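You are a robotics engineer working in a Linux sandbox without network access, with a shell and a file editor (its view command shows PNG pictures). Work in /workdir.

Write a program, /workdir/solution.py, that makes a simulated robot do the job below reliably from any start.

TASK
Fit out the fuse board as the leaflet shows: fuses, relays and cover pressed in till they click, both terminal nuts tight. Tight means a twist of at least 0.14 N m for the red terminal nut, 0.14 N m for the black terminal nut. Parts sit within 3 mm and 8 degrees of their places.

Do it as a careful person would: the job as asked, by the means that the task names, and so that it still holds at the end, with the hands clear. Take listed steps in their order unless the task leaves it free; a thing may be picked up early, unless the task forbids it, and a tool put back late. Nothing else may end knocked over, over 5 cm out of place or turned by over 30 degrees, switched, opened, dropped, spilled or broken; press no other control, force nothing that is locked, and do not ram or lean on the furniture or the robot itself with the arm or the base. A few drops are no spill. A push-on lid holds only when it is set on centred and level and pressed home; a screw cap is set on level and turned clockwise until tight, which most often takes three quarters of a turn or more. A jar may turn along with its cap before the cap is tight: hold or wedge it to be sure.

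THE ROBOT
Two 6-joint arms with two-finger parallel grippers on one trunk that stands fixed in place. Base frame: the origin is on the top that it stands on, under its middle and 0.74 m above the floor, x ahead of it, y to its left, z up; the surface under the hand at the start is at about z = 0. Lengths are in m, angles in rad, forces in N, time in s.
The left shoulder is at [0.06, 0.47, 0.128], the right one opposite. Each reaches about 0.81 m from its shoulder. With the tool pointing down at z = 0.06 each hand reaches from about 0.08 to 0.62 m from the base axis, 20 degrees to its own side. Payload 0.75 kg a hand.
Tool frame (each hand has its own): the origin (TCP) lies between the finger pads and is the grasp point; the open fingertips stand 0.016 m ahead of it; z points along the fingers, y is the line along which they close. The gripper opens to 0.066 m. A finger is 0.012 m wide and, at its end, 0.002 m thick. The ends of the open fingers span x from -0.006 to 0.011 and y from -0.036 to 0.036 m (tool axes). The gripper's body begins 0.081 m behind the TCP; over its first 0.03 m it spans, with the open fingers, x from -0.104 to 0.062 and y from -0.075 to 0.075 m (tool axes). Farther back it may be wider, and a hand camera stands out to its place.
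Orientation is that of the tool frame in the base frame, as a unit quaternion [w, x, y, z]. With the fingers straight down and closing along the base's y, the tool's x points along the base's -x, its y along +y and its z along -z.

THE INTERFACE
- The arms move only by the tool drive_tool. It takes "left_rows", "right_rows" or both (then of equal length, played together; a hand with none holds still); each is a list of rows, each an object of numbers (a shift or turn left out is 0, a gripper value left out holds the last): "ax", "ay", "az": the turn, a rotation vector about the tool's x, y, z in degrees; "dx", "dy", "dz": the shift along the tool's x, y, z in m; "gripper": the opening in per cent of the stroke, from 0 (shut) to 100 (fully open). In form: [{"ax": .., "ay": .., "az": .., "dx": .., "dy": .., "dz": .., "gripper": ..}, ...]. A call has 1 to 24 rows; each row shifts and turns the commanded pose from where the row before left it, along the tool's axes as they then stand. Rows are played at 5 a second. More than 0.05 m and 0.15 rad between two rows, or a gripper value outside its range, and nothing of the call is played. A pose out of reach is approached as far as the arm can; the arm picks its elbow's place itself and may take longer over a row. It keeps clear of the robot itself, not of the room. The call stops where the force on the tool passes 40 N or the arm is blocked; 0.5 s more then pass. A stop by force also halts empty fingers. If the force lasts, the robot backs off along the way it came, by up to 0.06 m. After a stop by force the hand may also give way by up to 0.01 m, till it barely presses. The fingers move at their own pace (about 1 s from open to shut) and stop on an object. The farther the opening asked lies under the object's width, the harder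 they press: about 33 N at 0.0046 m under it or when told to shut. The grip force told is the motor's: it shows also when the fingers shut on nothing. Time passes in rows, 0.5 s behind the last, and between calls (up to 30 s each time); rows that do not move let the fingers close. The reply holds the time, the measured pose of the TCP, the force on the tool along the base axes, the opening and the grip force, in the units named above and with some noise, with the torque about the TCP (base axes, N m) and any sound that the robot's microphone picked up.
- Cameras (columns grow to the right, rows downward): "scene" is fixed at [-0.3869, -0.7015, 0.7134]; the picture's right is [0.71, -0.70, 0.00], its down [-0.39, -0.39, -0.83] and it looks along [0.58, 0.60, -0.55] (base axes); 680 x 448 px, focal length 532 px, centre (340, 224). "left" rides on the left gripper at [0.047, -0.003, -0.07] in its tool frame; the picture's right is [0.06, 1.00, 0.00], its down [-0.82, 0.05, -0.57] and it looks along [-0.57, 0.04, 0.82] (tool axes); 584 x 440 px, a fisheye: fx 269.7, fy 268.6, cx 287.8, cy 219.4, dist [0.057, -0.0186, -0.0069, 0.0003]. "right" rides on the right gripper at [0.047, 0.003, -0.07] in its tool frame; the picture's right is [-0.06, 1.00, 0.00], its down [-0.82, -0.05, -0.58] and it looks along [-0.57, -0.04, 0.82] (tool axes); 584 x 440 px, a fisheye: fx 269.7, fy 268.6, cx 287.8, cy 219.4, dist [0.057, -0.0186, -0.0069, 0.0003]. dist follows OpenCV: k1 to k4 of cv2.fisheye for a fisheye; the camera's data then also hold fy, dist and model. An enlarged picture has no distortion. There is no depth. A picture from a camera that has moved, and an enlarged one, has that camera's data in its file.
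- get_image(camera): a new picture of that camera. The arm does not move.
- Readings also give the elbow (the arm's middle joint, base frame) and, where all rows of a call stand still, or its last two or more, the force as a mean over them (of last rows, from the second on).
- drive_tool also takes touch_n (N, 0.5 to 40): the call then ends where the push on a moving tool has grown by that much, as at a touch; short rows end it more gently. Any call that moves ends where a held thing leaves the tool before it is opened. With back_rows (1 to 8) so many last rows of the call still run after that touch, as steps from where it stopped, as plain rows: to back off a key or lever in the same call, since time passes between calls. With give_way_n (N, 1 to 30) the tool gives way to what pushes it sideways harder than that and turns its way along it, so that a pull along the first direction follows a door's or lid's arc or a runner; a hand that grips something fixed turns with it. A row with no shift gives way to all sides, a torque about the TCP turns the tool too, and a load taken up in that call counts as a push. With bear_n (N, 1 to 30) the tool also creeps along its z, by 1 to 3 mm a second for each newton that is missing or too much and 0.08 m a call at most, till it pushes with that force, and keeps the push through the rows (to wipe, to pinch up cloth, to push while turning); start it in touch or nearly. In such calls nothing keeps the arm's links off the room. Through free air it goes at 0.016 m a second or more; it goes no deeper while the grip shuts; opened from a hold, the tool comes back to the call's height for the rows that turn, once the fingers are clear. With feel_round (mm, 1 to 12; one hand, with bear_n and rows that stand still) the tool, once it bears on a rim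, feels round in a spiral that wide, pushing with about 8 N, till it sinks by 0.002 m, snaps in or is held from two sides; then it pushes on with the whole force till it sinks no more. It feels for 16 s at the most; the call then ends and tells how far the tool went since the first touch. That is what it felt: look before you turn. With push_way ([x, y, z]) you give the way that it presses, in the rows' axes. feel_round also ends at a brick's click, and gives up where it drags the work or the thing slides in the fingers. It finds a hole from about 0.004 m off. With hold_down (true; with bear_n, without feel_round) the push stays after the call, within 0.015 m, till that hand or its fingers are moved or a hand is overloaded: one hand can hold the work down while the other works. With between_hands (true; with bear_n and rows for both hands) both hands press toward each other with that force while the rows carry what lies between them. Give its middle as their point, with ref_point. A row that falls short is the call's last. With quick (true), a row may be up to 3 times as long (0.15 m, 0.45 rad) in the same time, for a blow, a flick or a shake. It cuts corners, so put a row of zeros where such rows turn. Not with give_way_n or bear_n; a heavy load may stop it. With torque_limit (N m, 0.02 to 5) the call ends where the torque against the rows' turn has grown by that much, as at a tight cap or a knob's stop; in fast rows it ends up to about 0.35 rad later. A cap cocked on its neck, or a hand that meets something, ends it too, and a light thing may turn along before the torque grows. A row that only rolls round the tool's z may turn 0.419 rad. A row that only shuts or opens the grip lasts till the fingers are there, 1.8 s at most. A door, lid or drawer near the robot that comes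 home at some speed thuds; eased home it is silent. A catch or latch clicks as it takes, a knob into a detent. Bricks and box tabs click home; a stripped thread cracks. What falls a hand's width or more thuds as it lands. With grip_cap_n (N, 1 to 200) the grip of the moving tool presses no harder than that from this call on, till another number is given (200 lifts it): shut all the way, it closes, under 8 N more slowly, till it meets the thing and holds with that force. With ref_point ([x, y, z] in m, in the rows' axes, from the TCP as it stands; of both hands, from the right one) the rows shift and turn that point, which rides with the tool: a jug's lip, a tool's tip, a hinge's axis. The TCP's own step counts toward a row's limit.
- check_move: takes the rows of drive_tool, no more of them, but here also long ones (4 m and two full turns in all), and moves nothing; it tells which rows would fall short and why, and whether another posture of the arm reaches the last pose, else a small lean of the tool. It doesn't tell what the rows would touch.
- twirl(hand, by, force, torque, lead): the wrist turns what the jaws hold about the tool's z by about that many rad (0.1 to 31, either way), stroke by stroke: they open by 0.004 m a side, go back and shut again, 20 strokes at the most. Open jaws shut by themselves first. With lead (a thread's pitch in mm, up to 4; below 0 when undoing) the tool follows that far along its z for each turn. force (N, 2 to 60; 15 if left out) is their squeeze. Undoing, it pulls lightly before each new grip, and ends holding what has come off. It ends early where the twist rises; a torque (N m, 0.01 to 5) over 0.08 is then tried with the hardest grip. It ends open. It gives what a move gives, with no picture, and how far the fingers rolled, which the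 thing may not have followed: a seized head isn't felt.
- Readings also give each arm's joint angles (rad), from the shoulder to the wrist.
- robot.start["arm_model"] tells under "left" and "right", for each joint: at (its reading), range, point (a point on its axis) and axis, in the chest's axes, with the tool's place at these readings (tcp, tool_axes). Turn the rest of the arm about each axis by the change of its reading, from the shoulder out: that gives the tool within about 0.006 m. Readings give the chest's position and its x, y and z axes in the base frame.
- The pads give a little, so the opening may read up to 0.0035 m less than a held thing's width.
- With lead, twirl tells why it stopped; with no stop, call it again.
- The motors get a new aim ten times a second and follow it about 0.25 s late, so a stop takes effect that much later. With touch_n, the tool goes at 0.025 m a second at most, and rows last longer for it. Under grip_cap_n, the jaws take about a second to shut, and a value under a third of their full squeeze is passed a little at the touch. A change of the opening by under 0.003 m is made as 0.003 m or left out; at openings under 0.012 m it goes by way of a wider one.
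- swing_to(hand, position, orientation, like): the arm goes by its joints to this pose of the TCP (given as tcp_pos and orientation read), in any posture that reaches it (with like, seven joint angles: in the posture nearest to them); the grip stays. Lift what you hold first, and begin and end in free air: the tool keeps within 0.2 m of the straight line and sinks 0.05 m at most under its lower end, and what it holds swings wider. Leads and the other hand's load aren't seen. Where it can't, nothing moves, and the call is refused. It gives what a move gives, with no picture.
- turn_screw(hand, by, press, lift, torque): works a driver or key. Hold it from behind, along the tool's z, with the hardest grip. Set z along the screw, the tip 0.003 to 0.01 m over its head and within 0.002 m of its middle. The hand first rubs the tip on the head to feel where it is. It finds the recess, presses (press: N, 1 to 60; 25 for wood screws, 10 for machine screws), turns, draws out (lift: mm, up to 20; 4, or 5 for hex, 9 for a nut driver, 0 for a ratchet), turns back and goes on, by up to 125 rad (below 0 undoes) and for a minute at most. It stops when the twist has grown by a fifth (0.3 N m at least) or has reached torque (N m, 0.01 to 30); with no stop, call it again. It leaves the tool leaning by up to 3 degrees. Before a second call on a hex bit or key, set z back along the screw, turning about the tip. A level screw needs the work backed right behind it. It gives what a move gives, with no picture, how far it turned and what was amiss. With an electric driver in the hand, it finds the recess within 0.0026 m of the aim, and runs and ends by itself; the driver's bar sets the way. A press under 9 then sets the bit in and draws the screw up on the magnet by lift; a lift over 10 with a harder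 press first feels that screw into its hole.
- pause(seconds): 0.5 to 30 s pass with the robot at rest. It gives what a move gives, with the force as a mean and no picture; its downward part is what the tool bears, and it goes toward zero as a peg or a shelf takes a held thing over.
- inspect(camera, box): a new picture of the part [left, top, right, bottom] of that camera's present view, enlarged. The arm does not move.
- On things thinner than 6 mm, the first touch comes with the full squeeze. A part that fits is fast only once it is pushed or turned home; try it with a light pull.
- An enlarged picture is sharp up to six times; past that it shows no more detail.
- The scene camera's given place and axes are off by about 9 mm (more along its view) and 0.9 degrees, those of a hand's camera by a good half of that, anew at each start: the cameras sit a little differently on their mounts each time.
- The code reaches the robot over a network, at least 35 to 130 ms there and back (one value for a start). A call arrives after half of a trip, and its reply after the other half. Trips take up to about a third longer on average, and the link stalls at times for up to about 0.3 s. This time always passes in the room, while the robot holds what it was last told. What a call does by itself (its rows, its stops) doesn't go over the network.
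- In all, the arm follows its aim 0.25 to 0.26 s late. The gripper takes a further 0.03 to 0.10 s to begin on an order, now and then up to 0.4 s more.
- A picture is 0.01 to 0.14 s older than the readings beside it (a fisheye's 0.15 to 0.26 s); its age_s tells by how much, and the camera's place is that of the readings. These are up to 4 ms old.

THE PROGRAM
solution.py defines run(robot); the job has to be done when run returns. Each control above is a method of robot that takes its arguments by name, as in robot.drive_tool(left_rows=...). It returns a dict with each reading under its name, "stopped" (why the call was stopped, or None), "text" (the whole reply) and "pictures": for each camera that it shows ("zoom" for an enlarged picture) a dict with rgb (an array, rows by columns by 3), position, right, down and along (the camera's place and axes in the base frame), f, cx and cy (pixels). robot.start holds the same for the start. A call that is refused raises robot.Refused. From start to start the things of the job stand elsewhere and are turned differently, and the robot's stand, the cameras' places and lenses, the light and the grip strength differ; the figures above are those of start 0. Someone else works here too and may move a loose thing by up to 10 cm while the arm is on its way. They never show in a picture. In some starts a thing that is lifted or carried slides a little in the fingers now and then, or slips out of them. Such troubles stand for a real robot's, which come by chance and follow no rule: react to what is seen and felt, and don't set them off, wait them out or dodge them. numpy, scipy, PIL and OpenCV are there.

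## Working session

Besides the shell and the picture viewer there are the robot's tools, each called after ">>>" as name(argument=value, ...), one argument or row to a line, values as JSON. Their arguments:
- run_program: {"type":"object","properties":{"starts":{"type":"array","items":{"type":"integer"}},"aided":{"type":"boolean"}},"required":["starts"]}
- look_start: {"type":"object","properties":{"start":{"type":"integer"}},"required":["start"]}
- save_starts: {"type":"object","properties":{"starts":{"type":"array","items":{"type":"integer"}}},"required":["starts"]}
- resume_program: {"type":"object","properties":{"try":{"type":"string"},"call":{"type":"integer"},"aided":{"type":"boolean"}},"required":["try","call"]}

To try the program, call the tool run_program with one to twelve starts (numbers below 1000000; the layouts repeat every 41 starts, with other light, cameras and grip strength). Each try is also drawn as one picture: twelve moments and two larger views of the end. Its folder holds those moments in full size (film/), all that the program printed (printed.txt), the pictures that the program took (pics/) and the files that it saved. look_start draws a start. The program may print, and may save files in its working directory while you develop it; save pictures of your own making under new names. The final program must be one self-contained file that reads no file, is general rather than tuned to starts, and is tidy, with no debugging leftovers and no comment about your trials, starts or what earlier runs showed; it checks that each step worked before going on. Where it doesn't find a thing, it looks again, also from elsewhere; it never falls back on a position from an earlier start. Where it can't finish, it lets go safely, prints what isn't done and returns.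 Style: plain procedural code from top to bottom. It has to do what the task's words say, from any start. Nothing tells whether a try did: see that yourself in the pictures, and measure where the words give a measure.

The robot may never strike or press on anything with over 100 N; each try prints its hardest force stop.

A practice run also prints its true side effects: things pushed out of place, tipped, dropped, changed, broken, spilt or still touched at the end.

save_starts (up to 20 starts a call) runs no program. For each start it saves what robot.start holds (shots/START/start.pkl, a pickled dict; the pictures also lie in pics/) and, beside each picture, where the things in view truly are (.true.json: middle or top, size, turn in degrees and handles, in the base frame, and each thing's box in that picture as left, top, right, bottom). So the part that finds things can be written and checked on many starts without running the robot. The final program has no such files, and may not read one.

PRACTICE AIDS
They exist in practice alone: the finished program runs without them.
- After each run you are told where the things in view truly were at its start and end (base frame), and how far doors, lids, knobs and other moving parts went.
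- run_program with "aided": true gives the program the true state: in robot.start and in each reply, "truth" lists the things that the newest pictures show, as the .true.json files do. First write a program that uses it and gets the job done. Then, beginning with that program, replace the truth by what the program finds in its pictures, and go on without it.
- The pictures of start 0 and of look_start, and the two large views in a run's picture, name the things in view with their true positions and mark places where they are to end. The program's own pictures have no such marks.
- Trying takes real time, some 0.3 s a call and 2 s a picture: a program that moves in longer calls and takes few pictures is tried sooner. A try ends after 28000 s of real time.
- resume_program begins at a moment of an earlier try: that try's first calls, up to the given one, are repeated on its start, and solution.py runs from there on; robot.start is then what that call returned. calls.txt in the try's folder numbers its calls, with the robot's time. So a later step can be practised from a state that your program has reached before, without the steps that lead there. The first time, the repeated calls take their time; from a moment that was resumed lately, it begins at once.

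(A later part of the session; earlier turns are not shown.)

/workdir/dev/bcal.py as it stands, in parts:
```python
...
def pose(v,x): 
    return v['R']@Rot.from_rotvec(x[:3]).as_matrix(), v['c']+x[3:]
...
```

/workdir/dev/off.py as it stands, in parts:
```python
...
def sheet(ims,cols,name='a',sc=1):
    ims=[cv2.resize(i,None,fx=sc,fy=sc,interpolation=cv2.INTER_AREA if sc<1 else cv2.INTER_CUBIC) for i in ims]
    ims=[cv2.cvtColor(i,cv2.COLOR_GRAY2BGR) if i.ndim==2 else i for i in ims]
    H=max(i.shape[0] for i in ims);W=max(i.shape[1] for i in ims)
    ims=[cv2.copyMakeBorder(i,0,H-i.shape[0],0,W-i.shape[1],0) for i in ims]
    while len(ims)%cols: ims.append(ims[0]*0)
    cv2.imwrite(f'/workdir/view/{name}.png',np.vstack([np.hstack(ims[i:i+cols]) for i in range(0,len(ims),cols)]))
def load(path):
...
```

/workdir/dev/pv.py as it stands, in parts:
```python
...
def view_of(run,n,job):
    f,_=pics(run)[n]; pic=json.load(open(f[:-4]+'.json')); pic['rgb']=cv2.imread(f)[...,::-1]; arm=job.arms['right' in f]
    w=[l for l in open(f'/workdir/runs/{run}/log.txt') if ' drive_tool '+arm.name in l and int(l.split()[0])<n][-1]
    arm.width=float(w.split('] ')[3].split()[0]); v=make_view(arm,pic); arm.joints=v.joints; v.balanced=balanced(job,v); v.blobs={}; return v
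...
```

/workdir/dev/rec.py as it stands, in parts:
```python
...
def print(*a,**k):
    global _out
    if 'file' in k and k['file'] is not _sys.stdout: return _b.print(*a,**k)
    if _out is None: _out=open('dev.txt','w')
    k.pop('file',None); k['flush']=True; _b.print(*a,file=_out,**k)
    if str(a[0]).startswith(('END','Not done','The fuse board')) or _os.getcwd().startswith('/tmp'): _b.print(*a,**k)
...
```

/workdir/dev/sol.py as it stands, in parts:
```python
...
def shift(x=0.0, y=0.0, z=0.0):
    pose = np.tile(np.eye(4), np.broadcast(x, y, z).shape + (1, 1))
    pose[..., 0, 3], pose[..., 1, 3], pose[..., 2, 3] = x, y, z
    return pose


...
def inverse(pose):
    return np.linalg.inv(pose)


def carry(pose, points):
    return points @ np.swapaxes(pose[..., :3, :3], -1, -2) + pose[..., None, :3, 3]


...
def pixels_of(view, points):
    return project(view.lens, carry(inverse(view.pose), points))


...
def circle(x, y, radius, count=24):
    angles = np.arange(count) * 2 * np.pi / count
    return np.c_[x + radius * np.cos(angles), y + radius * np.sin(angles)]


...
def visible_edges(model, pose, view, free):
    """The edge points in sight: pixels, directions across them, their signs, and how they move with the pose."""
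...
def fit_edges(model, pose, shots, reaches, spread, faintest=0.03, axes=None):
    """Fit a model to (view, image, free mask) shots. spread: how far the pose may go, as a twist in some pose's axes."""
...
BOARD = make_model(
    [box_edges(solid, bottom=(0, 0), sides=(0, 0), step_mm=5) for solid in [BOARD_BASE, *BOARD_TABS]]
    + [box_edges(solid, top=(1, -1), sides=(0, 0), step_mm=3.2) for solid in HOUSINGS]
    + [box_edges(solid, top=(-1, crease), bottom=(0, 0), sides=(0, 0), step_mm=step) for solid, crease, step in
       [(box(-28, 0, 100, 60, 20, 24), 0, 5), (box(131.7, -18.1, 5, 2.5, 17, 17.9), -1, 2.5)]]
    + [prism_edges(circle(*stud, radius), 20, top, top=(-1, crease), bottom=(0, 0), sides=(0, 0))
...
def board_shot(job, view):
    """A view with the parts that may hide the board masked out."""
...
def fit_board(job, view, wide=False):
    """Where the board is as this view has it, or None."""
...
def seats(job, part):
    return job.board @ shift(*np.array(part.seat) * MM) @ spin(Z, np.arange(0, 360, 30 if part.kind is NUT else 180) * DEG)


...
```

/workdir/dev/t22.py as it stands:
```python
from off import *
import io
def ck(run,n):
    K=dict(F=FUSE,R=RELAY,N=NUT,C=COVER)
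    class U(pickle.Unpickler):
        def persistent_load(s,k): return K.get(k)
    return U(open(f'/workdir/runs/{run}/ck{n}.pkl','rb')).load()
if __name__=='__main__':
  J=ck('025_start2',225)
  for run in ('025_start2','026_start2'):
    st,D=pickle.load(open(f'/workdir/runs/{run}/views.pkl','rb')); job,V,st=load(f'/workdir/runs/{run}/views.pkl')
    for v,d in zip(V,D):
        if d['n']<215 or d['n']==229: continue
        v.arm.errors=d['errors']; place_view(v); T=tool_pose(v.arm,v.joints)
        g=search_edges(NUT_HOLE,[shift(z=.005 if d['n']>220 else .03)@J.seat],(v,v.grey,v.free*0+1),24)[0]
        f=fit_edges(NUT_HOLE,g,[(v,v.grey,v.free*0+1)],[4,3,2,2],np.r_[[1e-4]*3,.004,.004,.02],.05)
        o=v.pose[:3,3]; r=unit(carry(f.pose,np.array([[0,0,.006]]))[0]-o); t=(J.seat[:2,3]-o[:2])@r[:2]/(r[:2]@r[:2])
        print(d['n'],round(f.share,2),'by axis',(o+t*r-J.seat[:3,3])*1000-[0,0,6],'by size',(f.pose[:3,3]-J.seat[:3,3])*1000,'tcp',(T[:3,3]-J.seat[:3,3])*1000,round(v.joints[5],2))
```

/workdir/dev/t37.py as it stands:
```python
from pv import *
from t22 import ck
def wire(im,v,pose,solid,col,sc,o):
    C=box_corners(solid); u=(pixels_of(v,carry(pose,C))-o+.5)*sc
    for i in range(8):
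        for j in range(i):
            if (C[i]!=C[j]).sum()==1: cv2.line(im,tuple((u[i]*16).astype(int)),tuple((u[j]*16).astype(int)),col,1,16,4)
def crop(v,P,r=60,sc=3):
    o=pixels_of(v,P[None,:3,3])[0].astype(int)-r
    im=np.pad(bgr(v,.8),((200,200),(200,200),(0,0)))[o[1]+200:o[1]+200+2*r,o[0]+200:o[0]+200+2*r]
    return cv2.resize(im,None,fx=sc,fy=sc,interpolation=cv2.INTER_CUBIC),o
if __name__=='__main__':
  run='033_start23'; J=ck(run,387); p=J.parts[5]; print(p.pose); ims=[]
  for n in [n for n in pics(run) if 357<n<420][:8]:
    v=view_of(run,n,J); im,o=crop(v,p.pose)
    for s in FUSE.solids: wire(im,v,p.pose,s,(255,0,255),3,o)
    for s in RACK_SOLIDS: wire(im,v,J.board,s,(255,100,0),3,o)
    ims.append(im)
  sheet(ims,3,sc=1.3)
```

```bash
cd /workdir/dev; R=../runs/052_start180; sed -n '/PART 11/,/PART 12/p' $R/dev.txt | cut -c1-200; awk '$1>=745 && $1<=800' $R/log.txt | cut -c1-260
```

```text
PART 11 red terminal nut 747@1066
  exam 751@1072 (array([ 212.04, -154.61,   10.  ]), 'zaxis', array([0., 0., 1.]), 'sure', 0.2, 'flat', True)
  pick 751@1072 right cost 2.4 [ 46.59 173.88  -0.    -0.     0.    10.3 ] 0.036
    inhand 759@1081 1.0 [ 0.    0.    0.    1.15 -0.67 -0.19]
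    refit [ 0.37  1.28 -0.15 -1.61  0.38 -1.2 ] w 0.0232
    inhand 761@1084 1.0 [ 0.   -0.    0.    0.16 -0.03 -0.18]
    inhand 763@1086 1.0 [ 0.    0.    0.    0.09 -0.05 -0.2 ]
    board [-0.94  0.96  0.01]
    lined 764@1087 [ 0.18  0.09  0.09 -0.75 -0.41 15.91] 10 
    crept 765@1089 [ 0.41  0.07  0.08 -0.59  0.78 11.43] 10 
    felt 766@1102 [ 0.86 -0.05  0.15 -3.1   2.24  4.88] 10 stopped in row 2 (right hand): it sank and bears again, or i
Setback with the red terminal nut: it is not on its stud.
  RECOVER 788@1161
CK 790 
PART 11 red terminal nut 790@1164
  search 794@1170 121 missing []
  exam 798@1176 (array([ 345.43, -192.36,   10.  ]), 'zaxis', array([0., 0., 1.]), 'sure', 0.21, 'flat', True)
  stage [   0.    0.   60.  450. -200.   10.] cpu 8
  pick 811@1176 right cost 2.1 [  0.   180.01   0.    -0.     0.    10.3 ] 0.036
    inhand 821@1200 None [0. 0. 0. 0. 0. 0.]
    refit [-0.17  3.41 -0.18 -8.05 -0.25 -2.99] w 0.0219
    inhand 823@1202 None [0. 0. 0. 0. 0. 0.]
    inhand 825@1204 None [0. 0. 0. 0. 0. 0.]
    board [-0.56 -1.03  0.3 ]
    lined 829@1209 [-0.12  0.36 -0.26 -0.37 -0.6  16.56] 10 
    crept 830@1211 [-0.02 -0.11 -0.06 -0.12 -0.25  8.77] 10 
Setback with the red terminal nut: it is not on its stud.
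  RECOVER 837@1227
CK 839 
PART 11 red terminal nut 839@1230
  search 856@1264 133 missing []
  search 867@1276 136 missing []
  exam 867@1276 (array([ 314.1 , -226.64,   16.13]), 'zaxis', array([-0.51,  0.86,  0.05]), 'sure', 0.01, 'flat', False)
  stage [   0.      0.    180.01  250.   -200.     10.  ] cpu 6
  pick 886@1276 right cost 5.9 [-147.48   39.52   68.77    0.15   -0.09   15.81] 0.03
    inhand 896@1300 None [ 0. -0.  0.  0.  0.  0.]
    refit [ 0.19  0.19 -0.01  1.94  1.51  1.06] w 0.0232
    inhand 899@1306 0.71 [-0.42  0.24  0.04 -1.02  0.32 -3.38]
  exam 907@1319 (array([ 253.94, -200.53,   10.  ]), 'zaxis', array([0., 0., 1.]), 'sure', 0.2, 'flat', True)
  pick 908@1319 right cost 2.3 [  0.   180.01   0.    -0.     0.    10.3 ] 0.036
    inhand 917@1332 1.0 [ 0.    0.    0.    0.11  0.02 -0.29]
    refit [-0.    0.    0.   -2.   -0.88 -0.02] w 0.0232
    inhand 919@1335 0.9 [ 0.    0.    0.    0.14  0.01 -0.29]
    inhand 921@1337 0.85 [ 0.    0.    0.    0.17 -0.02 -0.27]
    board [-0.3  -1.24  0.42]
    lined 923@1339 [-0.03  0.21  0.17  0.02  0.08 14.88] 10 
    crept 924@1341 [-0.15  0.21  0.15  0.38  0.08  6.16] 10 
    twist 987@1520 True
CK 989 
PART 12 clear cover 989@1523
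745 1063.6 drive_tool right g<roll_to<twist_home<g<screw_down {'right_rows': 1} [0.328, -0.1122, 0.0471] [2.7, 2.2, 0.1] [-0.33, 0.0, 0.02] 0.0232 []
746 1064.6 drive_tool right set_fingers<let_go<fit_part<g<<lambda><persist {'right_rows': 1, 'grip_cap_n': 200} [0.3275, -0.1118, 0.0471] [1.7, 2.2, 0.0] [-0.19, 0.03, 0.03] 0.0302 []
747 1066.4 drive_tool right g<glide<rise<let_go {'right_rows': 6} [0.327, -0.1107, 0.0866] [1.3, 1.7, -0.5] [-0.04, 0.0, 0.02] 0.0302 []
748 1068.6 drive_tool right g<travel<glance<look_at {'right_rows': 8} [0.2406, -0.1451, 0.0786] [-2.2, -2.7, -1.1] [0.14, -0.01, -0.03] 0.0659 []
749 1068.6 get_image right look<look<glance<look_at<examine<g {'camera': 'right'}     
750 1071.6 drive_tool right g<travel<glance<look_at {'right_rows': 11} [0.1912, -0.1185, 0.0737] [0.5, 2.8, -0.9] [0.01, -0.04, 0.04] 0.0659 []
751 1071.6 get_image right look<look<glance<look_at<examine<g {'camera': 'right'}     
752 1074.6 drive_tool right g<travel<pick_up<g {'right_rows': 11} [0.2086, -0.1593, 0.0549] [1.2, 2.5, -0.1] [-0.22, 0.17, -0.04] 0.0359 []
753 1074.6 get_image right look<look<refit_standing<pick_up<g<fetch {'camera': 'right'}     
754 1076.1 drive_tool right g<glide<pick_up<g {'right_rows': 4} [0.2082, -0.1586, 0.0325] [0.5, -1.5, 1.2] [-0.01, 0.07, 0.0] 0.0359 []
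755 1077.3 drive_tool right g<glide<pick_up<g {'right_rows': 3} [0.208, -0.1595, 0.0216] [-0.4, -2.6, -1.1] [0.19, -0.08, 0.02] 0.0359 []
756 1078.5 drive_tool right g<glide<pick_up<g {'right_rows': 3} [0.2086, -0.1584, 0.0163] [1.0, 2.8, -0.2] [-0.25, 0.08, 0.04] 0.0359 []
757 1079.7 drive_tool right set_fingers<pick_up<g<fetch<fit_part<g {'right_rows': 1, 'grip_cap_n': 200} [0.2089, -0.1578, 0.016] [1.5, 0.5, -1.4] [0.03, 0.03, 0.0] 0.0232 []
758 1081.4 drive_tool right g<glide<rise<pick_up {'right_rows': 6} [0.2091, -0.1562, 0.0542] [-0.1, 0.5, -3.4] [0.23, -0.16, 0.01] 0.0232 []
759 1081.4 get_image right look<look<pick_up<g<fetch<fit_part {'camera': 'right'}     
760 1084.4 drive_tool right g<travel<put_in<fit_part {'right_rows': 11} [0.3995, -0.1092, 0.0825] [5.3, 5.0, 1.6] [-0.2, 0.16, -0.02] 0.0232 []
761 1084.4 get_image right look<look<sight_seat<line_up<g<put_in {'camera': 'right'}     
762 1086.0 drive_tool right g<glide<line_up<g {'right_rows': 4} [0.3923, -0.1108, 0.0646] [-0.9, 0.6, -2.0] [-0.14, 0.02, 0.01] 0.0232 []
763 1086.0 get_image right look<look<sight_seat<line_up<g<put_in {'camera': 'right'}     
764 1087.3 drive_tool right g<glide<line_up<g {'right_rows': 3} [0.3948, -0.1096, 0.0637] [3.5, 4.0, 0.6] [-0.18, 0.16, -0.02] 0.0232 []
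765 1089.1 drive_tool right g<creep<g<put_in {'right_rows': 6} [0.3955, -0.1087, 0.0592] [-3.8, -3.8, 3.6] [0.09, -0.03, -0.02] 0.0232 []
766 1101.7 drive_tool right feel_round<g<put_in<fit_part<g<<lambda> {'right_rows': 2, 'bear_n': 9, 'feel_round': 4, 'push_way': [-0.005851349303926458, -0.0068652842467694895, 0.9999593139640903]} [0.394, -0.1063, 0.0526] [-2.5, -2.3, -1.6] [0.23, -0.1, -0.02]
767 1102.5 drive_tool right g<screw_down<fit_part<g<<lambda> {'right_rows': 1} [0.3937, -0.1068, 0.0527] [-4.9, -6.1, 1.8] [0.14, -0.24, -0.01] 0.0232 []
768 1104.7 drive_tool right g<roll_to<screw_down<fit_part<g {'right_rows': 6, 'torque_limit': 0.12} [0.3979, -0.1082, 0.0532] [4.9, 3.2, 2.0] [-0.04, 0.07, -0.02] 0.0232 []
769 1105.6 drive_tool right set_fingers<grip_nut<screw_down<fit_part<g<<lambda> {'right_rows': 1, 'grip_cap_n': 200} [0.396, -0.1066, 0.0528] [1.0, 1.1, 1.6] [0.03, -0.07, 0.04] 0.0362 []
770 1111.2 drive_tool right g<grip_nut<screw_down<fit_part {'right_rows': 24} [0.3957, -0.107, 0.0457] [2.6, 2.4, 2.1] [-0.1, 0.16, -0.01] 0.0362 []
771 1115.1 drive_tool right g<grip_nut<screw_down<fit_part {'right_rows': 17} [0.3958, -0.1073, 0.0436] [2.3, 2.2, 0.3] [-0.17, 0.13, 0.02] 0.0362 []
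772 1116.3 drive_tool right g<glide<grip_nut<screw_down {'right_rows': 3} [0.3941, -0.1081, 0.0446] [2.5, 3.7, -1.5] [-0.1, 0.2, 0.0] 0.0362 []
773 1117.5 drive_tool right g<glide<grip_nut<screw_down {'right_rows': 3} [0.3949, -0.1075, 0.0471] [-2.0, -2.3, -2.1] [0.09, -0.21, 0.02] 0.0362 []
774 1118.5 drive_tool right set_fingers<grip_nut<screw_down<fit_part<g<<lambda> {'right_rows': 1, 'grip_cap_n': 200} [0.395, -0.1076, 0.0472] [1.3, 0.3, -0.6] [-0.03, 0.0, 0.0] 0.0224 []
775 1124.7 drive_tool right g<roll_to<screw_down<fit_part<g {'right_rows': 24, 'torque_limit': 0.12} [0.4011, -0.12, 0.0473] [-0.1, -5.3, 5.9] [-0.33, 0.16, 0.11] 0.0216 []
776 1128.0 drive_tool right g<roll_to<screw_down<fit_part<g {'right_rows': 14, 'torque_limit': 0.12} [0.391, -0.1123, 0.0458] [-11.9, -13.2, -1.1] [-0.07, 0.04, -0.06] 0.0216 []
777 1129.0 drive_tool right set_fingers<grip_nut<screw_down<fit_part<g<<lambda> {'right_rows': 1, 'grip_cap_n': 200} [0.394, -0.1089, 0.0469] [-1.2, -2.6, -0.7] [-0.19, 0.18, 0.01] 0.0354 []
778 1134.4 drive_tool right g<grip_nut<screw_down<fit_part {'right_rows': 24} [0.3957, -0.1077, 0.0497] [0.0, 0.3, 1.7] [-0.18, 0.21, 0.01] 0.0354 []
779 1138.4 drive_tool right g<grip_nut<screw_down<fit_part {'right_rows': 17} [0.3958, -0.1073, 0.0492] [5.3, 5.2, 0.8] [-0.18, 0.1, 0.0] 0.0354 []
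780 1139.6 drive_tool right g<glide<grip_nut<screw_down {'right_rows': 3} [0.3948, -0.1078, 0.0468] [2.5, 2.7, 1.1] [-0.09, 0.14, 0.0] 0.0354 []
781 1140.5 drive_tool right set_fingers<grip_nut<screw_down<fit_part<g<<lambda> {'right_rows': 1, 'grip_cap_n': 200} [0.3948, -0.1078, 0.0469] [0.8, 1.1, 0.2] [-0.01, 0.02, 0.0] 0.0221 []
782 1146.7 drive_tool right g<roll_to<screw_down<fit_part<g {'right_rows': 24, 'torque_limit': 0.12} [0.4057, -0.1184, 0.0485] [4.2, -1.6, 2.3] [0.18, -0.09, 0.05] 0.0221 []
783 1151.4 drive_tool right g<roll_to<screw_down<fit_part<g {'right_rows': 14, 'torque_limit': 0.12} [0.4038, -0.1218, 0.0486] [-0.8, -1.7, 0.8] [0.2, -0.15, 0.0] 0.0224 ['stopped in row 14 (right hand): the torque grew by the amount asked; the commanded pose 
784 1152.4 drive_tool right set_fingers<grip_nut<screw_down<fit_part<g<<lambda> {'right_rows': 1, 'grip_cap_n': 200} [0.4038, -0.122, 0.0486] [-0.7, -1.5, 0.5] [0.08, -0.05, -0.01] 0.0362 []
785 1157.4 drive_tool right g<grip_nut<screw_down<fit_part {'right_rows': 22} [0.3958, -0.1077, 0.0455] [3.9, 3.0, 0.4] [-0.13, 0.16, -0.06] 0.0362 []
786 1158.6 drive_tool right g<glide<grip_nut<screw_down {'right_rows': 3} [0.3951, -0.106, 0.0467] [1.9, 2.4, -0.2] [-0.2, 0.19, -0.02] 0.0362 []
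787 1159.7 drive_tool right g<glide<grip_nut<screw_down {'right_rows': 3} [0.3964, -0.105, 0.0472] [-2.0, -1.7, -0.3] [-0.05, 0.03, -0.03] 0.0362 []
788 1161.1 drive_tool right set_fingers<grip_nut<screw_down<fit_part<g<<lambda> {'right_rows': 1, 'grip_cap_n': 200} [0.4011, -0.1089, 0.0473] [-0.9, -2.2, 0.1] [0.07, 0.04, -0.01] 0.0054 []
789 1162.3 drive_tool right set_fingers<free_hands<g<persist<run<run {'right_rows': 1, 'grip_cap_n': 200} [0.3991, -0.107, 0.0472] [-1.9, -3.2, -0.1] [-0.03, -0.07, 0.03] 0.0354 []
790 1163.9 drive_tool right g<glide<rise<free_hands {'right_rows': 5} [0.3992, -0.1066, 0.0752] [3.3, 3.7, -0.9] [0.13, -0.14, -0.02] 0.0354 []
791 1166.0 drive_tool right g<travel<glance<look_at {'right_rows': 7} [0.4067, -0.2038, 0.2265] [-2.6, -0.8, -4.7] [0.17, -0.13, -0.01] 0.0659 []
792 1166.0 get_image right look<look<glance<look_at<search<g {'camera': 'right'}     
793 1170.5 drive_tool right g<travel<glance<look_at {'right_rows': 19} [0.3574, -0.0988, 0.2297] [-0.2, -0.9, -2.0] [0.04, 0.04, 0.01] 0.0659 []
794 1170.5 get_image right look<look<glance<look_at<search<g {'camera': 'right'}     
795 1173.0 drive_tool right g<travel<glance<look_at {'right_rows': 7} [0.3305, -0.172, 0.0852] [0.9, 1.3, -1.0] [-0.22, 0.0, -0.06] 0.0659 []
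796 1173.0 get_image right look<look<glance<look_at<examine<g {'camera': 'right'}     
797 1175.9 drive_tool right g<travel<glance<look_at {'right_rows': 11} [0.3615, -0.2003, 0.0846] [-3.2, -2.4, -1.7] [0.18, -0.18, -0.06] 0.0659 []
798 1175.9 get_image right look<look<glance<look_at<examine<g {'camera': 'right'}     
799 1175.9 check_move right allowed<<genexpr><cramp<plan_move<<genexpr><plan_lifts {'right_rows': 24}     every row is in reach
800 1175.9 check_move right allowed<<genexpr><cramp<plan_move<<genexpr><plan_lifts {'right_rows': 24}     every row is in reach
```

```bash
cd /workdir/dev; R=../runs/052_start180; awk '$1==766' $R/log.txt; awk '$1>=811 && $1<=839' $R/log.txt | grep -v check_move | cut -c1-220; python3 pv.py -z 052_start180 753-825; grep -h "felt" ../runs/05[2]*/dev.txt ../runs/04[02]*/dev.txt | grep -c . ; for f in ../runs/052*/dev.txt ../runs/04[02]*/dev.txt ../runs/039*/dev.txt; do sed -n '/^PART 10/,/^PART 12/p' $f | grep "felt\|crept\|lined" ; done | awk '{print}' | grep -B2 felt | cut -c1-100
```

```text
766 1101.7 drive_tool right feel_round<g<put_in<fit_part<g<<lambda> {'right_rows': 2, 'bear_n': 9, 'feel_round': 4, 'push_way': [-0.005851349303926458, -0.0068652842467694895, 0.9999593139640903]} [0.394, -0.1063, 0.0526] [-2.5, -2.3, -1.6] [0.23, -0.1, -0.02] 0.0232 ['the right tool went since the first touch: [-0.0028, 0.0012, -0.0067]', 'stopped in row 2 (right hand): it sank and bears again, or is held from two sides; the commanded pose is now the measured one']
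812 1189.9 drive_tool right g<travel<pick_up<g {'right_rows': 20} [0.341, -0.193, 0.0545] [-0.1, -0.9, -2.2] [0.19, -0.12, -0.04] 0.0359 []
813 1189.9 get_image right look<look<refit_standing<pick_up<g<fetch {'camera': 'right'}     
814 1191.6 drive_tool right g<glide<pick_up<g {'right_rows': 5} [0.3355, -0.1956, 0.0316] [2.4, 2.9, 0.3] [-0.2, 0.18, 0.03] 0.0359 []
815 1192.8 drive_tool right g<glide<pick_up<g {'right_rows': 3} [0.3355, -0.1952, 0.0222] [1.5, 2.3, 0.3] [-0.21, 0.09, 0.06] 0.0359 []
816 1194.1 drive_tool right g<glide<pick_up<g {'right_rows': 3} [0.3338, -0.1945, 0.0153] [-0.3, -0.9, -0.6] [0.02, 0.07, -0.01] 0.0359 []
817 1195.3 drive_tool right g<glide<pick_up<g {'right_rows': 3} [0.3351, -0.1932, 0.0165] [-4.0, -5.0, -0.8] [0.23, -0.12, -0.01] 0.0359 []
818 1196.5 drive_tool right g<glide<pick_up<g {'right_rows': 3} [0.3354, -0.1943, 0.0156] [-0.2, -1.0, -1.3] [0.12, -0.11, -0.01] 0.0359 []
819 1197.7 drive_tool right set_fingers<pick_up<g<fetch<fit_part<g {'right_rows': 1, 'grip_cap_n': 200} [0.3354, -0.1943, 0.0156] [-0.3, 0.4, -0.2] [0.08, -0.04, -0.03] 0.0219 []
820 1199.5 drive_tool right g<glide<rise<pick_up {'right_rows': 6} [0.335, -0.1948, 0.0525] [-2.5, -1.8, -1.4] [0.2, -0.15, -0.04] 0.0219 []
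821 1199.5 get_image right look<look<pick_up<g<fetch<fit_part {'camera': 'right'}     
822 1202.3 drive_tool right g<travel<put_in<fit_part {'right_rows': 10} [0.3973, -0.1093, 0.083] [-0.2, -1.0, 0.0] [0.2, -0.18, 0.0] 0.0219 []
823 1202.3 get_image right look<look<sight_seat<line_up<g<put_in {'camera': 'right'}     
824 1203.9 drive_tool right g<glide<line_up<g {'right_rows': 4} [0.3971, -0.1114, 0.0675] [1.4, 2.6, 0.7] [-0.14, 0.17, -0.03] 0.0219 []
825 1203.9 get_image right look<look<sight_seat<line_up<g<put_in {'camera': 'right'}     
826 1205.2 drive_tool right g<glide<line_up<g {'right_rows': 3} [0.3981, -0.1141, 0.0641] [3.7, 3.7, 0.5] [-0.16, 0.18, 0.0] 0.0219 []
827 1206.4 drive_tool right g<glide<line_up<g {'right_rows': 3} [0.3992, -0.1127, 0.0635] [3.0, 2.3, -1.2] [0.15, -0.18, 0.03] 0.0219 []
828 1207.6 drive_tool right g<glide<line_up<g {'right_rows': 3} [0.3969, -0.1148, 0.0592] [5.1, 4.3, -0.7] [-0.17, 0.09, 0.02] 0.0219 []
829 1208.8 drive_tool right g<glide<line_up<g {'right_rows': 3} [0.3971, -0.1135, 0.0643] [-1.1, -1.0, -1.5] [0.09, -0.06, 0.01] 0.0219 []
830 1210.6 drive_tool right g<creep<g<put_in {'right_rows': 6} [0.3973, -0.1132, 0.0565] [-1.0, -1.1, -1.1] [0.0, 0.0, 0.04] 0.0219 []
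831 1211.4 drive_tool right g<screw_down<fit_part<g<<lambda> {'right_rows': 1} [0.3975, -0.1133, 0.0562] [3.6, 4.1, 2.1] [-0.01, 0.1, -0.02] 0.0219 []
832 1214.5 drive_tool right g<roll_to<screw_down<fit_part<g {'right_rows': 13, 'torque_limit': 0.12} [0.3967, -0.1141, 0.0557] [3.2, 3.4, 1.6] [-0.18, 0.09, 0.01] 0.0219 []
833 1215.5 drive_tool right set_fingers<grip_nut<screw_down<fit_part<g<<lambda> {'right_rows': 1, 'grip_cap_n': 200} [0.3968, -0.1143, 0.0556] [3.4, 2.8, 0.9] [0.02, 0.02, -0.01] 0.0359 []
834 1220.9 drive_tool right g<grip_nut<screw_down<fit_part {'right_rows': 24} [0.3965, -0.1135, 0.0503] [-2.0, -3.3, 2.0] [-0.08, 0.04, 0.02] 0.0359 []
835 1224.9 drive_tool right g<grip_nut<screw_down<fit_part {'right_rows': 17} [0.3964, -0.1134, 0.0447] [-2.8, -4.5, -2.0] [0.21, -0.18, 0.01] 0.0359 []
836 1226.1 drive_tool right g<glide<grip_nut<screw_down {'right_rows': 3} [0.3977, -0.1127, 0.047] [-1.6, -1.0, -1.9] [0.1, -0.16, 0.02] 0.0359 []
837 1227.4 drive_tool right set_fingers<grip_nut<screw_down<fit_part<g<<lambda> {'right_rows': 1, 'grip_cap_n': 200} [0.3978, -0.1131, 0.047] [1.3, 2.0, -0.7] [-0.12, 0.13, -0.02] 0.0054 []
838 1228.6 drive_tool right set_fingers<free_hands<g<persist<run<run {'right_rows': 1, 'grip_cap_n': 200} [0.3979, -0.113, 0.0471] [0.6, 0.7, -1.0] [-0.05, 0.05, 0.01] 0.0354 []
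839 1230.2 drive_tool right g<glide<rise<free_hands {'right_rows': 5} [0.3978, -0.1133, 0.0763] [1.2, 1.8, -0.6] [-0.05, 0.09, 0.03] 0.0354 []
99
    lined 775@1194 [ 0.25 -0.09 -0.11  0.03  0.51 16.24] 10 
    crept 776@1196 [ 0.36 -0.05 -0.1   0.78  1.19 10.74] 10 
    felt 777@1204 [ 1.69 -0.5   0.16 -0.55  1.3   5.71] 10 stopped in row 2 (right hand): it sank an
--
    lined 677@1091 [ 0.06 -0.03  0.04 -0.03  0.8  14.97] 10 
    crept 678@1093 [ 0.55 -0.36  0.4   1.25  1.31 10.25] 10 
    felt 680@1112 [ 2.   -1.04  0.26  1.07  1.94  2.35] 10 stopped in row 2 (right hand): the force 
--
    lined 764@1087 [ 0.18  0.09  0.09 -0.75 -0.41 15.91] 10 
    crept 765@1089 [ 0.41  0.07  0.08 -0.59  0.78 11.43] 10 
    felt 766@1102 [ 0.86 -0.05  0.15 -3.1   2.24  4.88] 10 stopped in row 2 (right hand): it sank an
--
    lined 737@1048 [ 0.03 -0.03 -0.   -0.35 -0.29 15.56] 10 
    crept 738@1050 [ 0.19  0.02  0.01 -0.18  0.26 11.94] 10 
    felt 739@1056 [ 1.24 -0.45  0.29 -1.4  -0.91  6.3 ] 10 stopped in row 2 (right hand): it sank an
--
    lined 1095@1434 [ 0.19 -0.24 -0.24  0.62  0.11 14.44] 10 
    crept 1096@1436 [ 0.18 -0.12  0.12  0.57 -0.6  10.52] 10 
    felt 1098@1455 [ 0.87 -2.5  -0.89  0.57 -0.57  3.48] 10 stopped in row 2 (right hand): the force
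--
    lined 714@1202 [ 0.13 -0.2   0.03  0.42  1.65 16.67] 10 
    crept 715@1203 [ 0.04 -0.2  -0.15 -0.08 -0.86  9.66] 10 
    felt 716@1211 [-0.41 -0.21 -0.57  0.99 -0.91  4.4 ] 10 stopped in row 2 (right hand): it sank an
--
    lined 992@1260 [ 0.24 -0.13  0.04  0.57 -0.21 14.94] 10 
    crept 993@1262 [ 0.45  0.23  0.16  0.37  2.07 10.83] 10 
    felt 995@1280 [2.5  0.63 0.23 1.02 2.16 3.47] 10 stopped in row 2 (right hand): the force on the
--
    lined 552@1003 [-0.13 -0.23  0.17  0.03  0.49 15.79] 10 
    crept 553@1005 [-0.09 -0.34  0.32 -0.01  0.37 11.69] 10 
    felt 554@1012 [-0.35 -0.66 -0.39  3.96  0.98  4.84] 10 stopped in row 2 (right hand): it sank an
--
    lined 561@1020 [-0.08  0.31  0.12 -0.15 -0.39 15.82] 10 
    crept 562@1022 [-0.1  -0.41  0.35  3.02 -1.24 10.89] 10 
    felt 563@1029 [-0.42 -1.35 -0.1   3.93  1.47  3.98] 10 stopped in row 2 (right hand): it sank an
--
    lined 568@1035 [ 0.17  0.02 -0.25  0.18  0.34 15.18] 10 
    crept 569@1036 [-0.23 -0.22  0.13  0.62 -0.65 10.26] 10 
    felt 570@1044 [-0.19 -0.33 -0.    3.78  1.68  3.32] 10 stopped in row 2 (right hand): it sank an
--
    lined 889@1301 [ 0.01  0.11 -0.05  0.14  0.14 15.38] 10 
    crept 890@1303 [ 0.13 -0.09  0.22 -0.67 -0.51 11.28] 10 
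    felt 891@1306 [-0.44 -0.03  0.22 -0.95 -1.51  6.06] 10 stopped in row 2 (right hand): it sank an
--
    lined 747@1000 [ 0.23 -0.08  0.2  -0.2   0.09 16.27] 10 
    crept 748@1002 [ 0.13 -0.21 -0.03  0.79  1.01 10.95] 10 
    felt 749@1007 [ 0.26 -0.43  0.21 -0.05  2.03  5.22] 10 stopped in row 2 (right hand): it sank an
--
    lined 790@1209 [-0.17 -0.07 -0.09 -0.25 -0.47 15.3 ] 10 
    crept 791@1211 [ 0.91 -0.12  0.2   1.23  3.26 12.65] 10 
    felt 792@1221 [ 1.2  -0.64 -0.71  0.97 -1.07  6.04] 10 stopped in row 2 (right hand): it sank an
--
    lined 999@1492 [ 0.28  0.24  0.2   0.24  0.16 16.  ] 10 
    crept 1000@1494 [-0.06 -0.11  0.17  1.19 -1.23 10.49] 10 
    felt 1001@1498 [-0.08 -0.11  0.01  1.01 -2.43  5.17] 10 stopped in row 2 (right hand): it sank a
```

View /workdir/view/a.png

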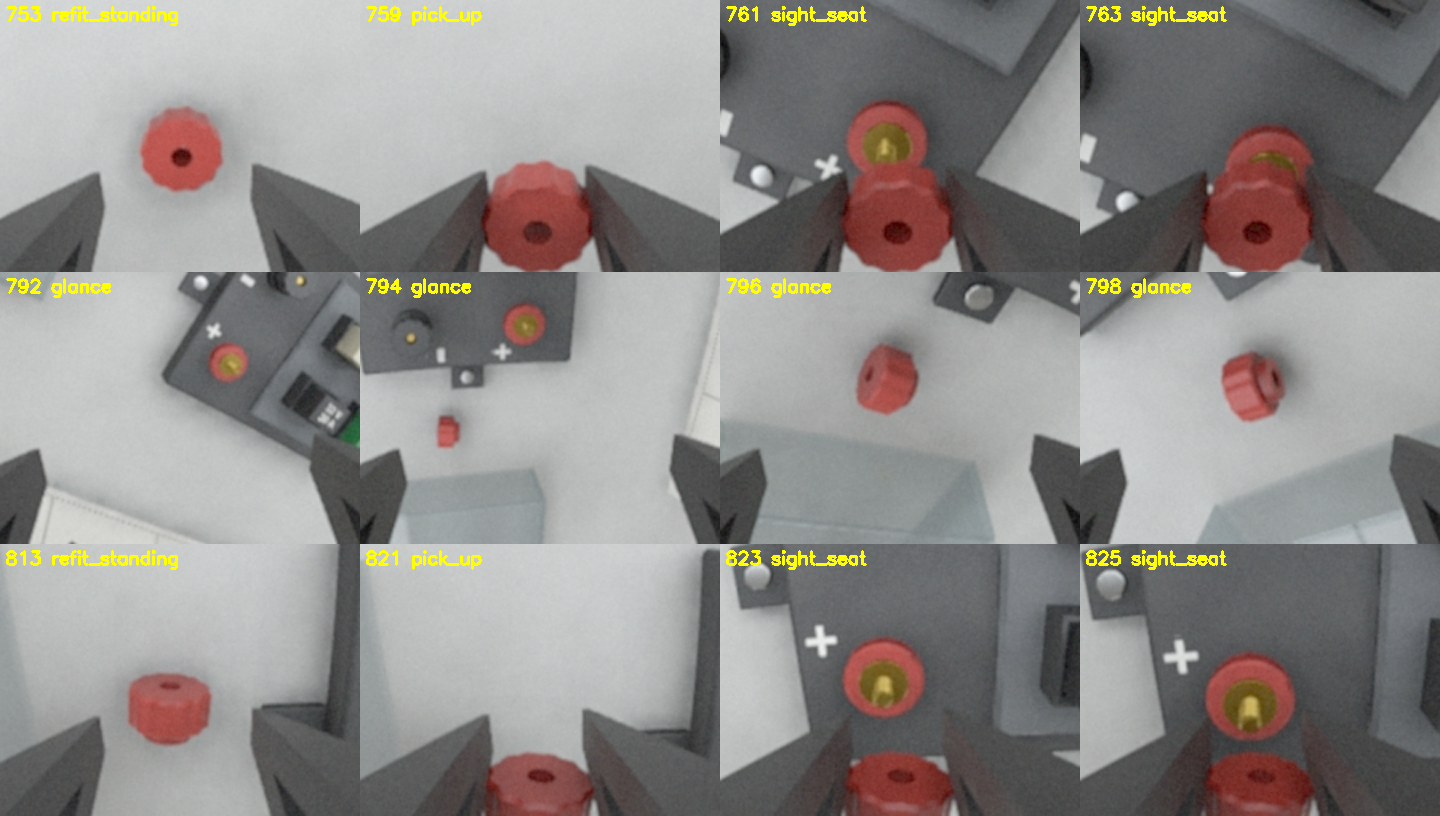

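```bash
cd /workdir/dev; cat > t80.py <<'E'
from t37 import *
import sol
run='052_start180'; J=ck(run,790); part=J.parts[11]; ims=[]
st,D=pickle.load(open(f'/workdir/runs/{run}/views.pkl','rb')); D={d['n']:d for d in D}
for n in (761,763,823,825,919,921):
    J=ck(run,747 if n<800 else 790 if n<900 else 839); arm=J.arms[1]; arm.errors=D[n]['errors']; arm.held=J.parts[11]; arm.held.pose=shift(1,1,1); arm.in_hand=D[n]['in_hand']
    v=view_of(run,n,J); f=fit_board(J,v); f2=fit_edges(BOARD, J.board, [board_shot(J, v)], [6, 5, 4, 3, 2, 2, 1.5],np.r_[[0.004] * 3, 0.003, 0.003, 0.001])
    seat=seats(J,J.parts[11])[0]
    print(n,[x and (round(x.share,2),x.matched,np.round(((x.pose@inverse(J.board)@seat-seat)[:3,3])*1000,1)) for x in (f,f2)])
    F=f or f2; im=cv2.resize(bgr(v,.6)[:300,100:480],None,fx=2,fy=2,interpolation=cv2.INTER_CUBIC)
    e=visible_edges(BOARD,F.pose,v,board_shot(J,v)[2])
    for p in e.pixels: cv2.circle(im,tuple(((p-[100,0]+.5)*2).astype(int)),1,(0,255,0),-1)
    S=F.pose@inverse(J.board)@seat
    for z in (-.012,-.01,-.005,0,.003,.01,.02):
        p=pixels_of(v,carry(S,np.array([[0,0,z]])))[0]; cv2.circle(im,tuple(((p-[100,0]+.5)*2).astype(int)),2,(255,255,0),-1)
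    ims.append(im)
sheet(ims,2)
E
python3 t80.py
```

```text
761 [None, (0.83, 115, array([-1. , -0.7, -0.5]))]
763 [None, (0.73, 85, array([-0.9,  1. ,  0. ]))]
823 [None, (0.83, 119, array([-1. , -2.1,  0.2]))]
825 [None, (0.85, 91, array([-1. , -1.7,  0.3]))]
919 [None, (0.83, 119, array([-0.8, -1.6,  0.5]))]
921 [None, (0.86, 86, array([-0.5, -1.3,  0.4]))]
```

View /workdir/view/a.png

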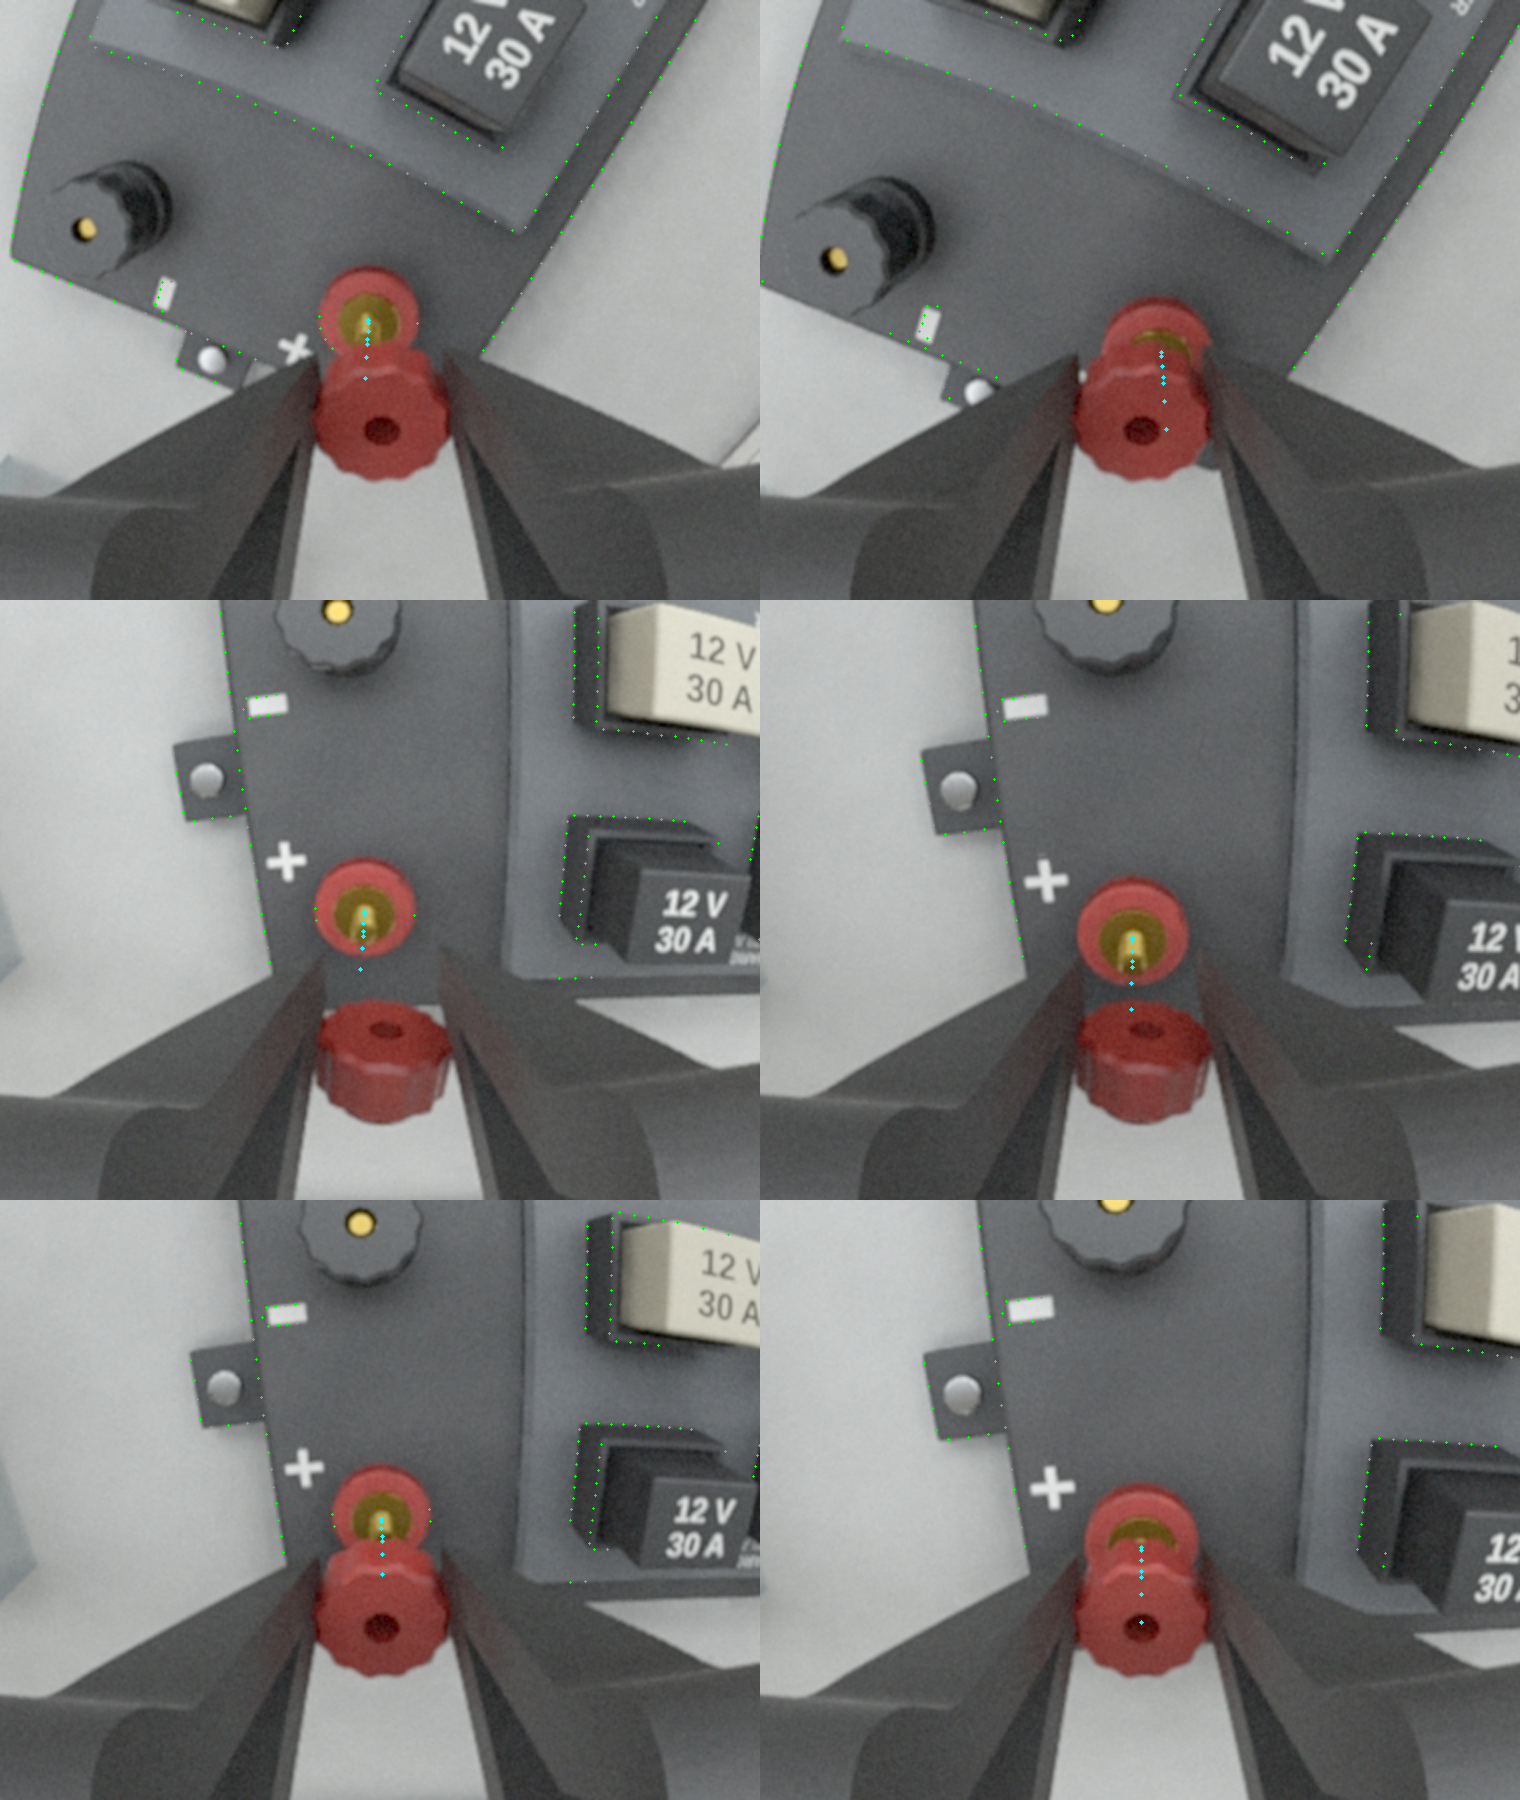

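```bash
cd /workdir/dev; cat off.py | head -40; cat t57.py | head -40; for f in ../runs/052*/dev.txt ../runs/04[02]*/dev.txt ../runs/039*/dev.txt; do sed -n '/^PART 10/,/^PART 12/p' $f | grep "crept" ; done | sed 's/.*\[//; s/\].*//' | awk '{print $6}' | sort -n | tr '\n' ' '
```

```text
import os; os.environ['OMP_NUM_THREADS']='1'; os.environ['OPENBLAS_NUM_THREADS']='1'
import sys; sys.path.insert(0,'/workdir/dev')
import pickle,time,glob
import sol
from sol import *
np.set_printoptions(precision=2,suppress=True,linewidth=200)
def unpack(job,d):
    arm=job.arms[d['arm']=='right']; rgb=d['rgb'].astype(np.float32)
    v=Record(arm=arm,joints=d['joints'],width=d['width'],lens=d['lens'],rgb=rgb,grey=blur(np.log(rgb.mean(2)+12),0.7)); place_view(v); return v
def bgr(v,g=0.7): return np.ascontiguousarray((255*(v.rgb[:,:,::-1]/255)**g).astype(np.uint8))
def dots(im,px,col=(0,255,0),r=0.7,sc=1,o=(0,0)):
    for u in px:
        if np.isfinite(u).all() and abs(u).max()<3000: cv2.circle(im,tuple(int(c) for c in ((u-o+.5)*sc-.5)*16),int(r*16),col,-1,16,4)
    return im
def sheet(ims,cols,name='a',sc=1):
    ims=[cv2.resize(i,None,fx=sc,fy=sc,interpolation=cv2.INTER_AREA if sc<1 else cv2.INTER_CUBIC) for i in ims]
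    ims=[cv2.cvtColor(i,cv2.COLOR_GRAY2BGR) if i.ndim==2 else i for i in ims]
    H=max(i.shape[0] for i in ims);W=max(i.shape[1] for i in ims)
    ims=[cv2.copyMakeBorder(i,0,H-i.shape[0],0,W-i.shape[1],0) for i in ims]
    while len(ims)%cols: ims.append(ims[0]*0)
    cv2.imwrite(f'/workdir/view/{name}.png',np.vstack([np.hstack(ims[i:i+cols]) for i in range(0,len(ims),cols)]))
def load(path):
    st,D=pickle.load(open(path,'rb'))
    if len(st['pictures'])<3:
        for p in sorted(glob.glob('/workdir/runs/*_'+path.split('/')[-2].split('_')[1]+'/views.pkl')):
            st=pickle.load(open(p,'rb'))[0]
            if len(st['pictures'])==3: break
    robot=Record(start=st)
    job=Record(arms=[make_arm(robot,'left',1,[]),make_arm(robot,'right',-1,[])],parts=[],sightings=[],views=[],fixtures={},board_place=np.zeros(3),random=np.random.default_rng(0))
    V=[unpack(job,d) for d in D]
    for v,d in zip(V,D): v.tag=d.get('tag')
    return job,V,st
from t54 import *
for run in sys.argv[1:]:
    J,V=first_views(run); B=[b for v in V for b in blobs_in(J,v,'black')]; out=[]; t=time.time()
    for g in group_blobs(B):
        f=identify(J,'black',g); out.append((len(g),f and (f.kind.name[:5],round(float(f.misfit),2),(f.pose[:3,3]*1000).round(1).tolist(),round(float(np.arctan2(f.pose[1,0],f.pose[0,0])/DEG%180)))))
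    s=int(run.split('start')[1])
    print(run,len(V),len(B),*out,round(time.time()-t,1),'\n     ',[(t['name'],t['centre'],t.get('turn')) for t in truth.things(s) if 'black' in t['name'] or 'relay' in t['name']],flush=True)
5.43 5.47 5.6 5.64 5.66 5.73 5.81 5.83 5.87 5.89 5.89 5.9 5.9 5.91 5.92 5.95 5.96 5.97 5.99 6.1 6.15 6.16 6.17 6.27 6.3 6.3 6.35 6.44 6.46 6.59 6.59 6.67 6.69 6.85 6.88 6.89 6.96 7.08 7.13 7.19 7.21 7.24 7.26 7.33 7.47 7.49 7.6 7.61 7.77 7.79 7.98 8.29 8.3 8.32 8.34 8.41 8.44 8.58 8.67 8.72 8.77 8.81 8.82 9.66 10.25 10.26 10.49 10.52 10.74 10.83 10.89 10.95 11.28 11.43 11.69 11.94 12.65 27.21 27.25 28.29 
```

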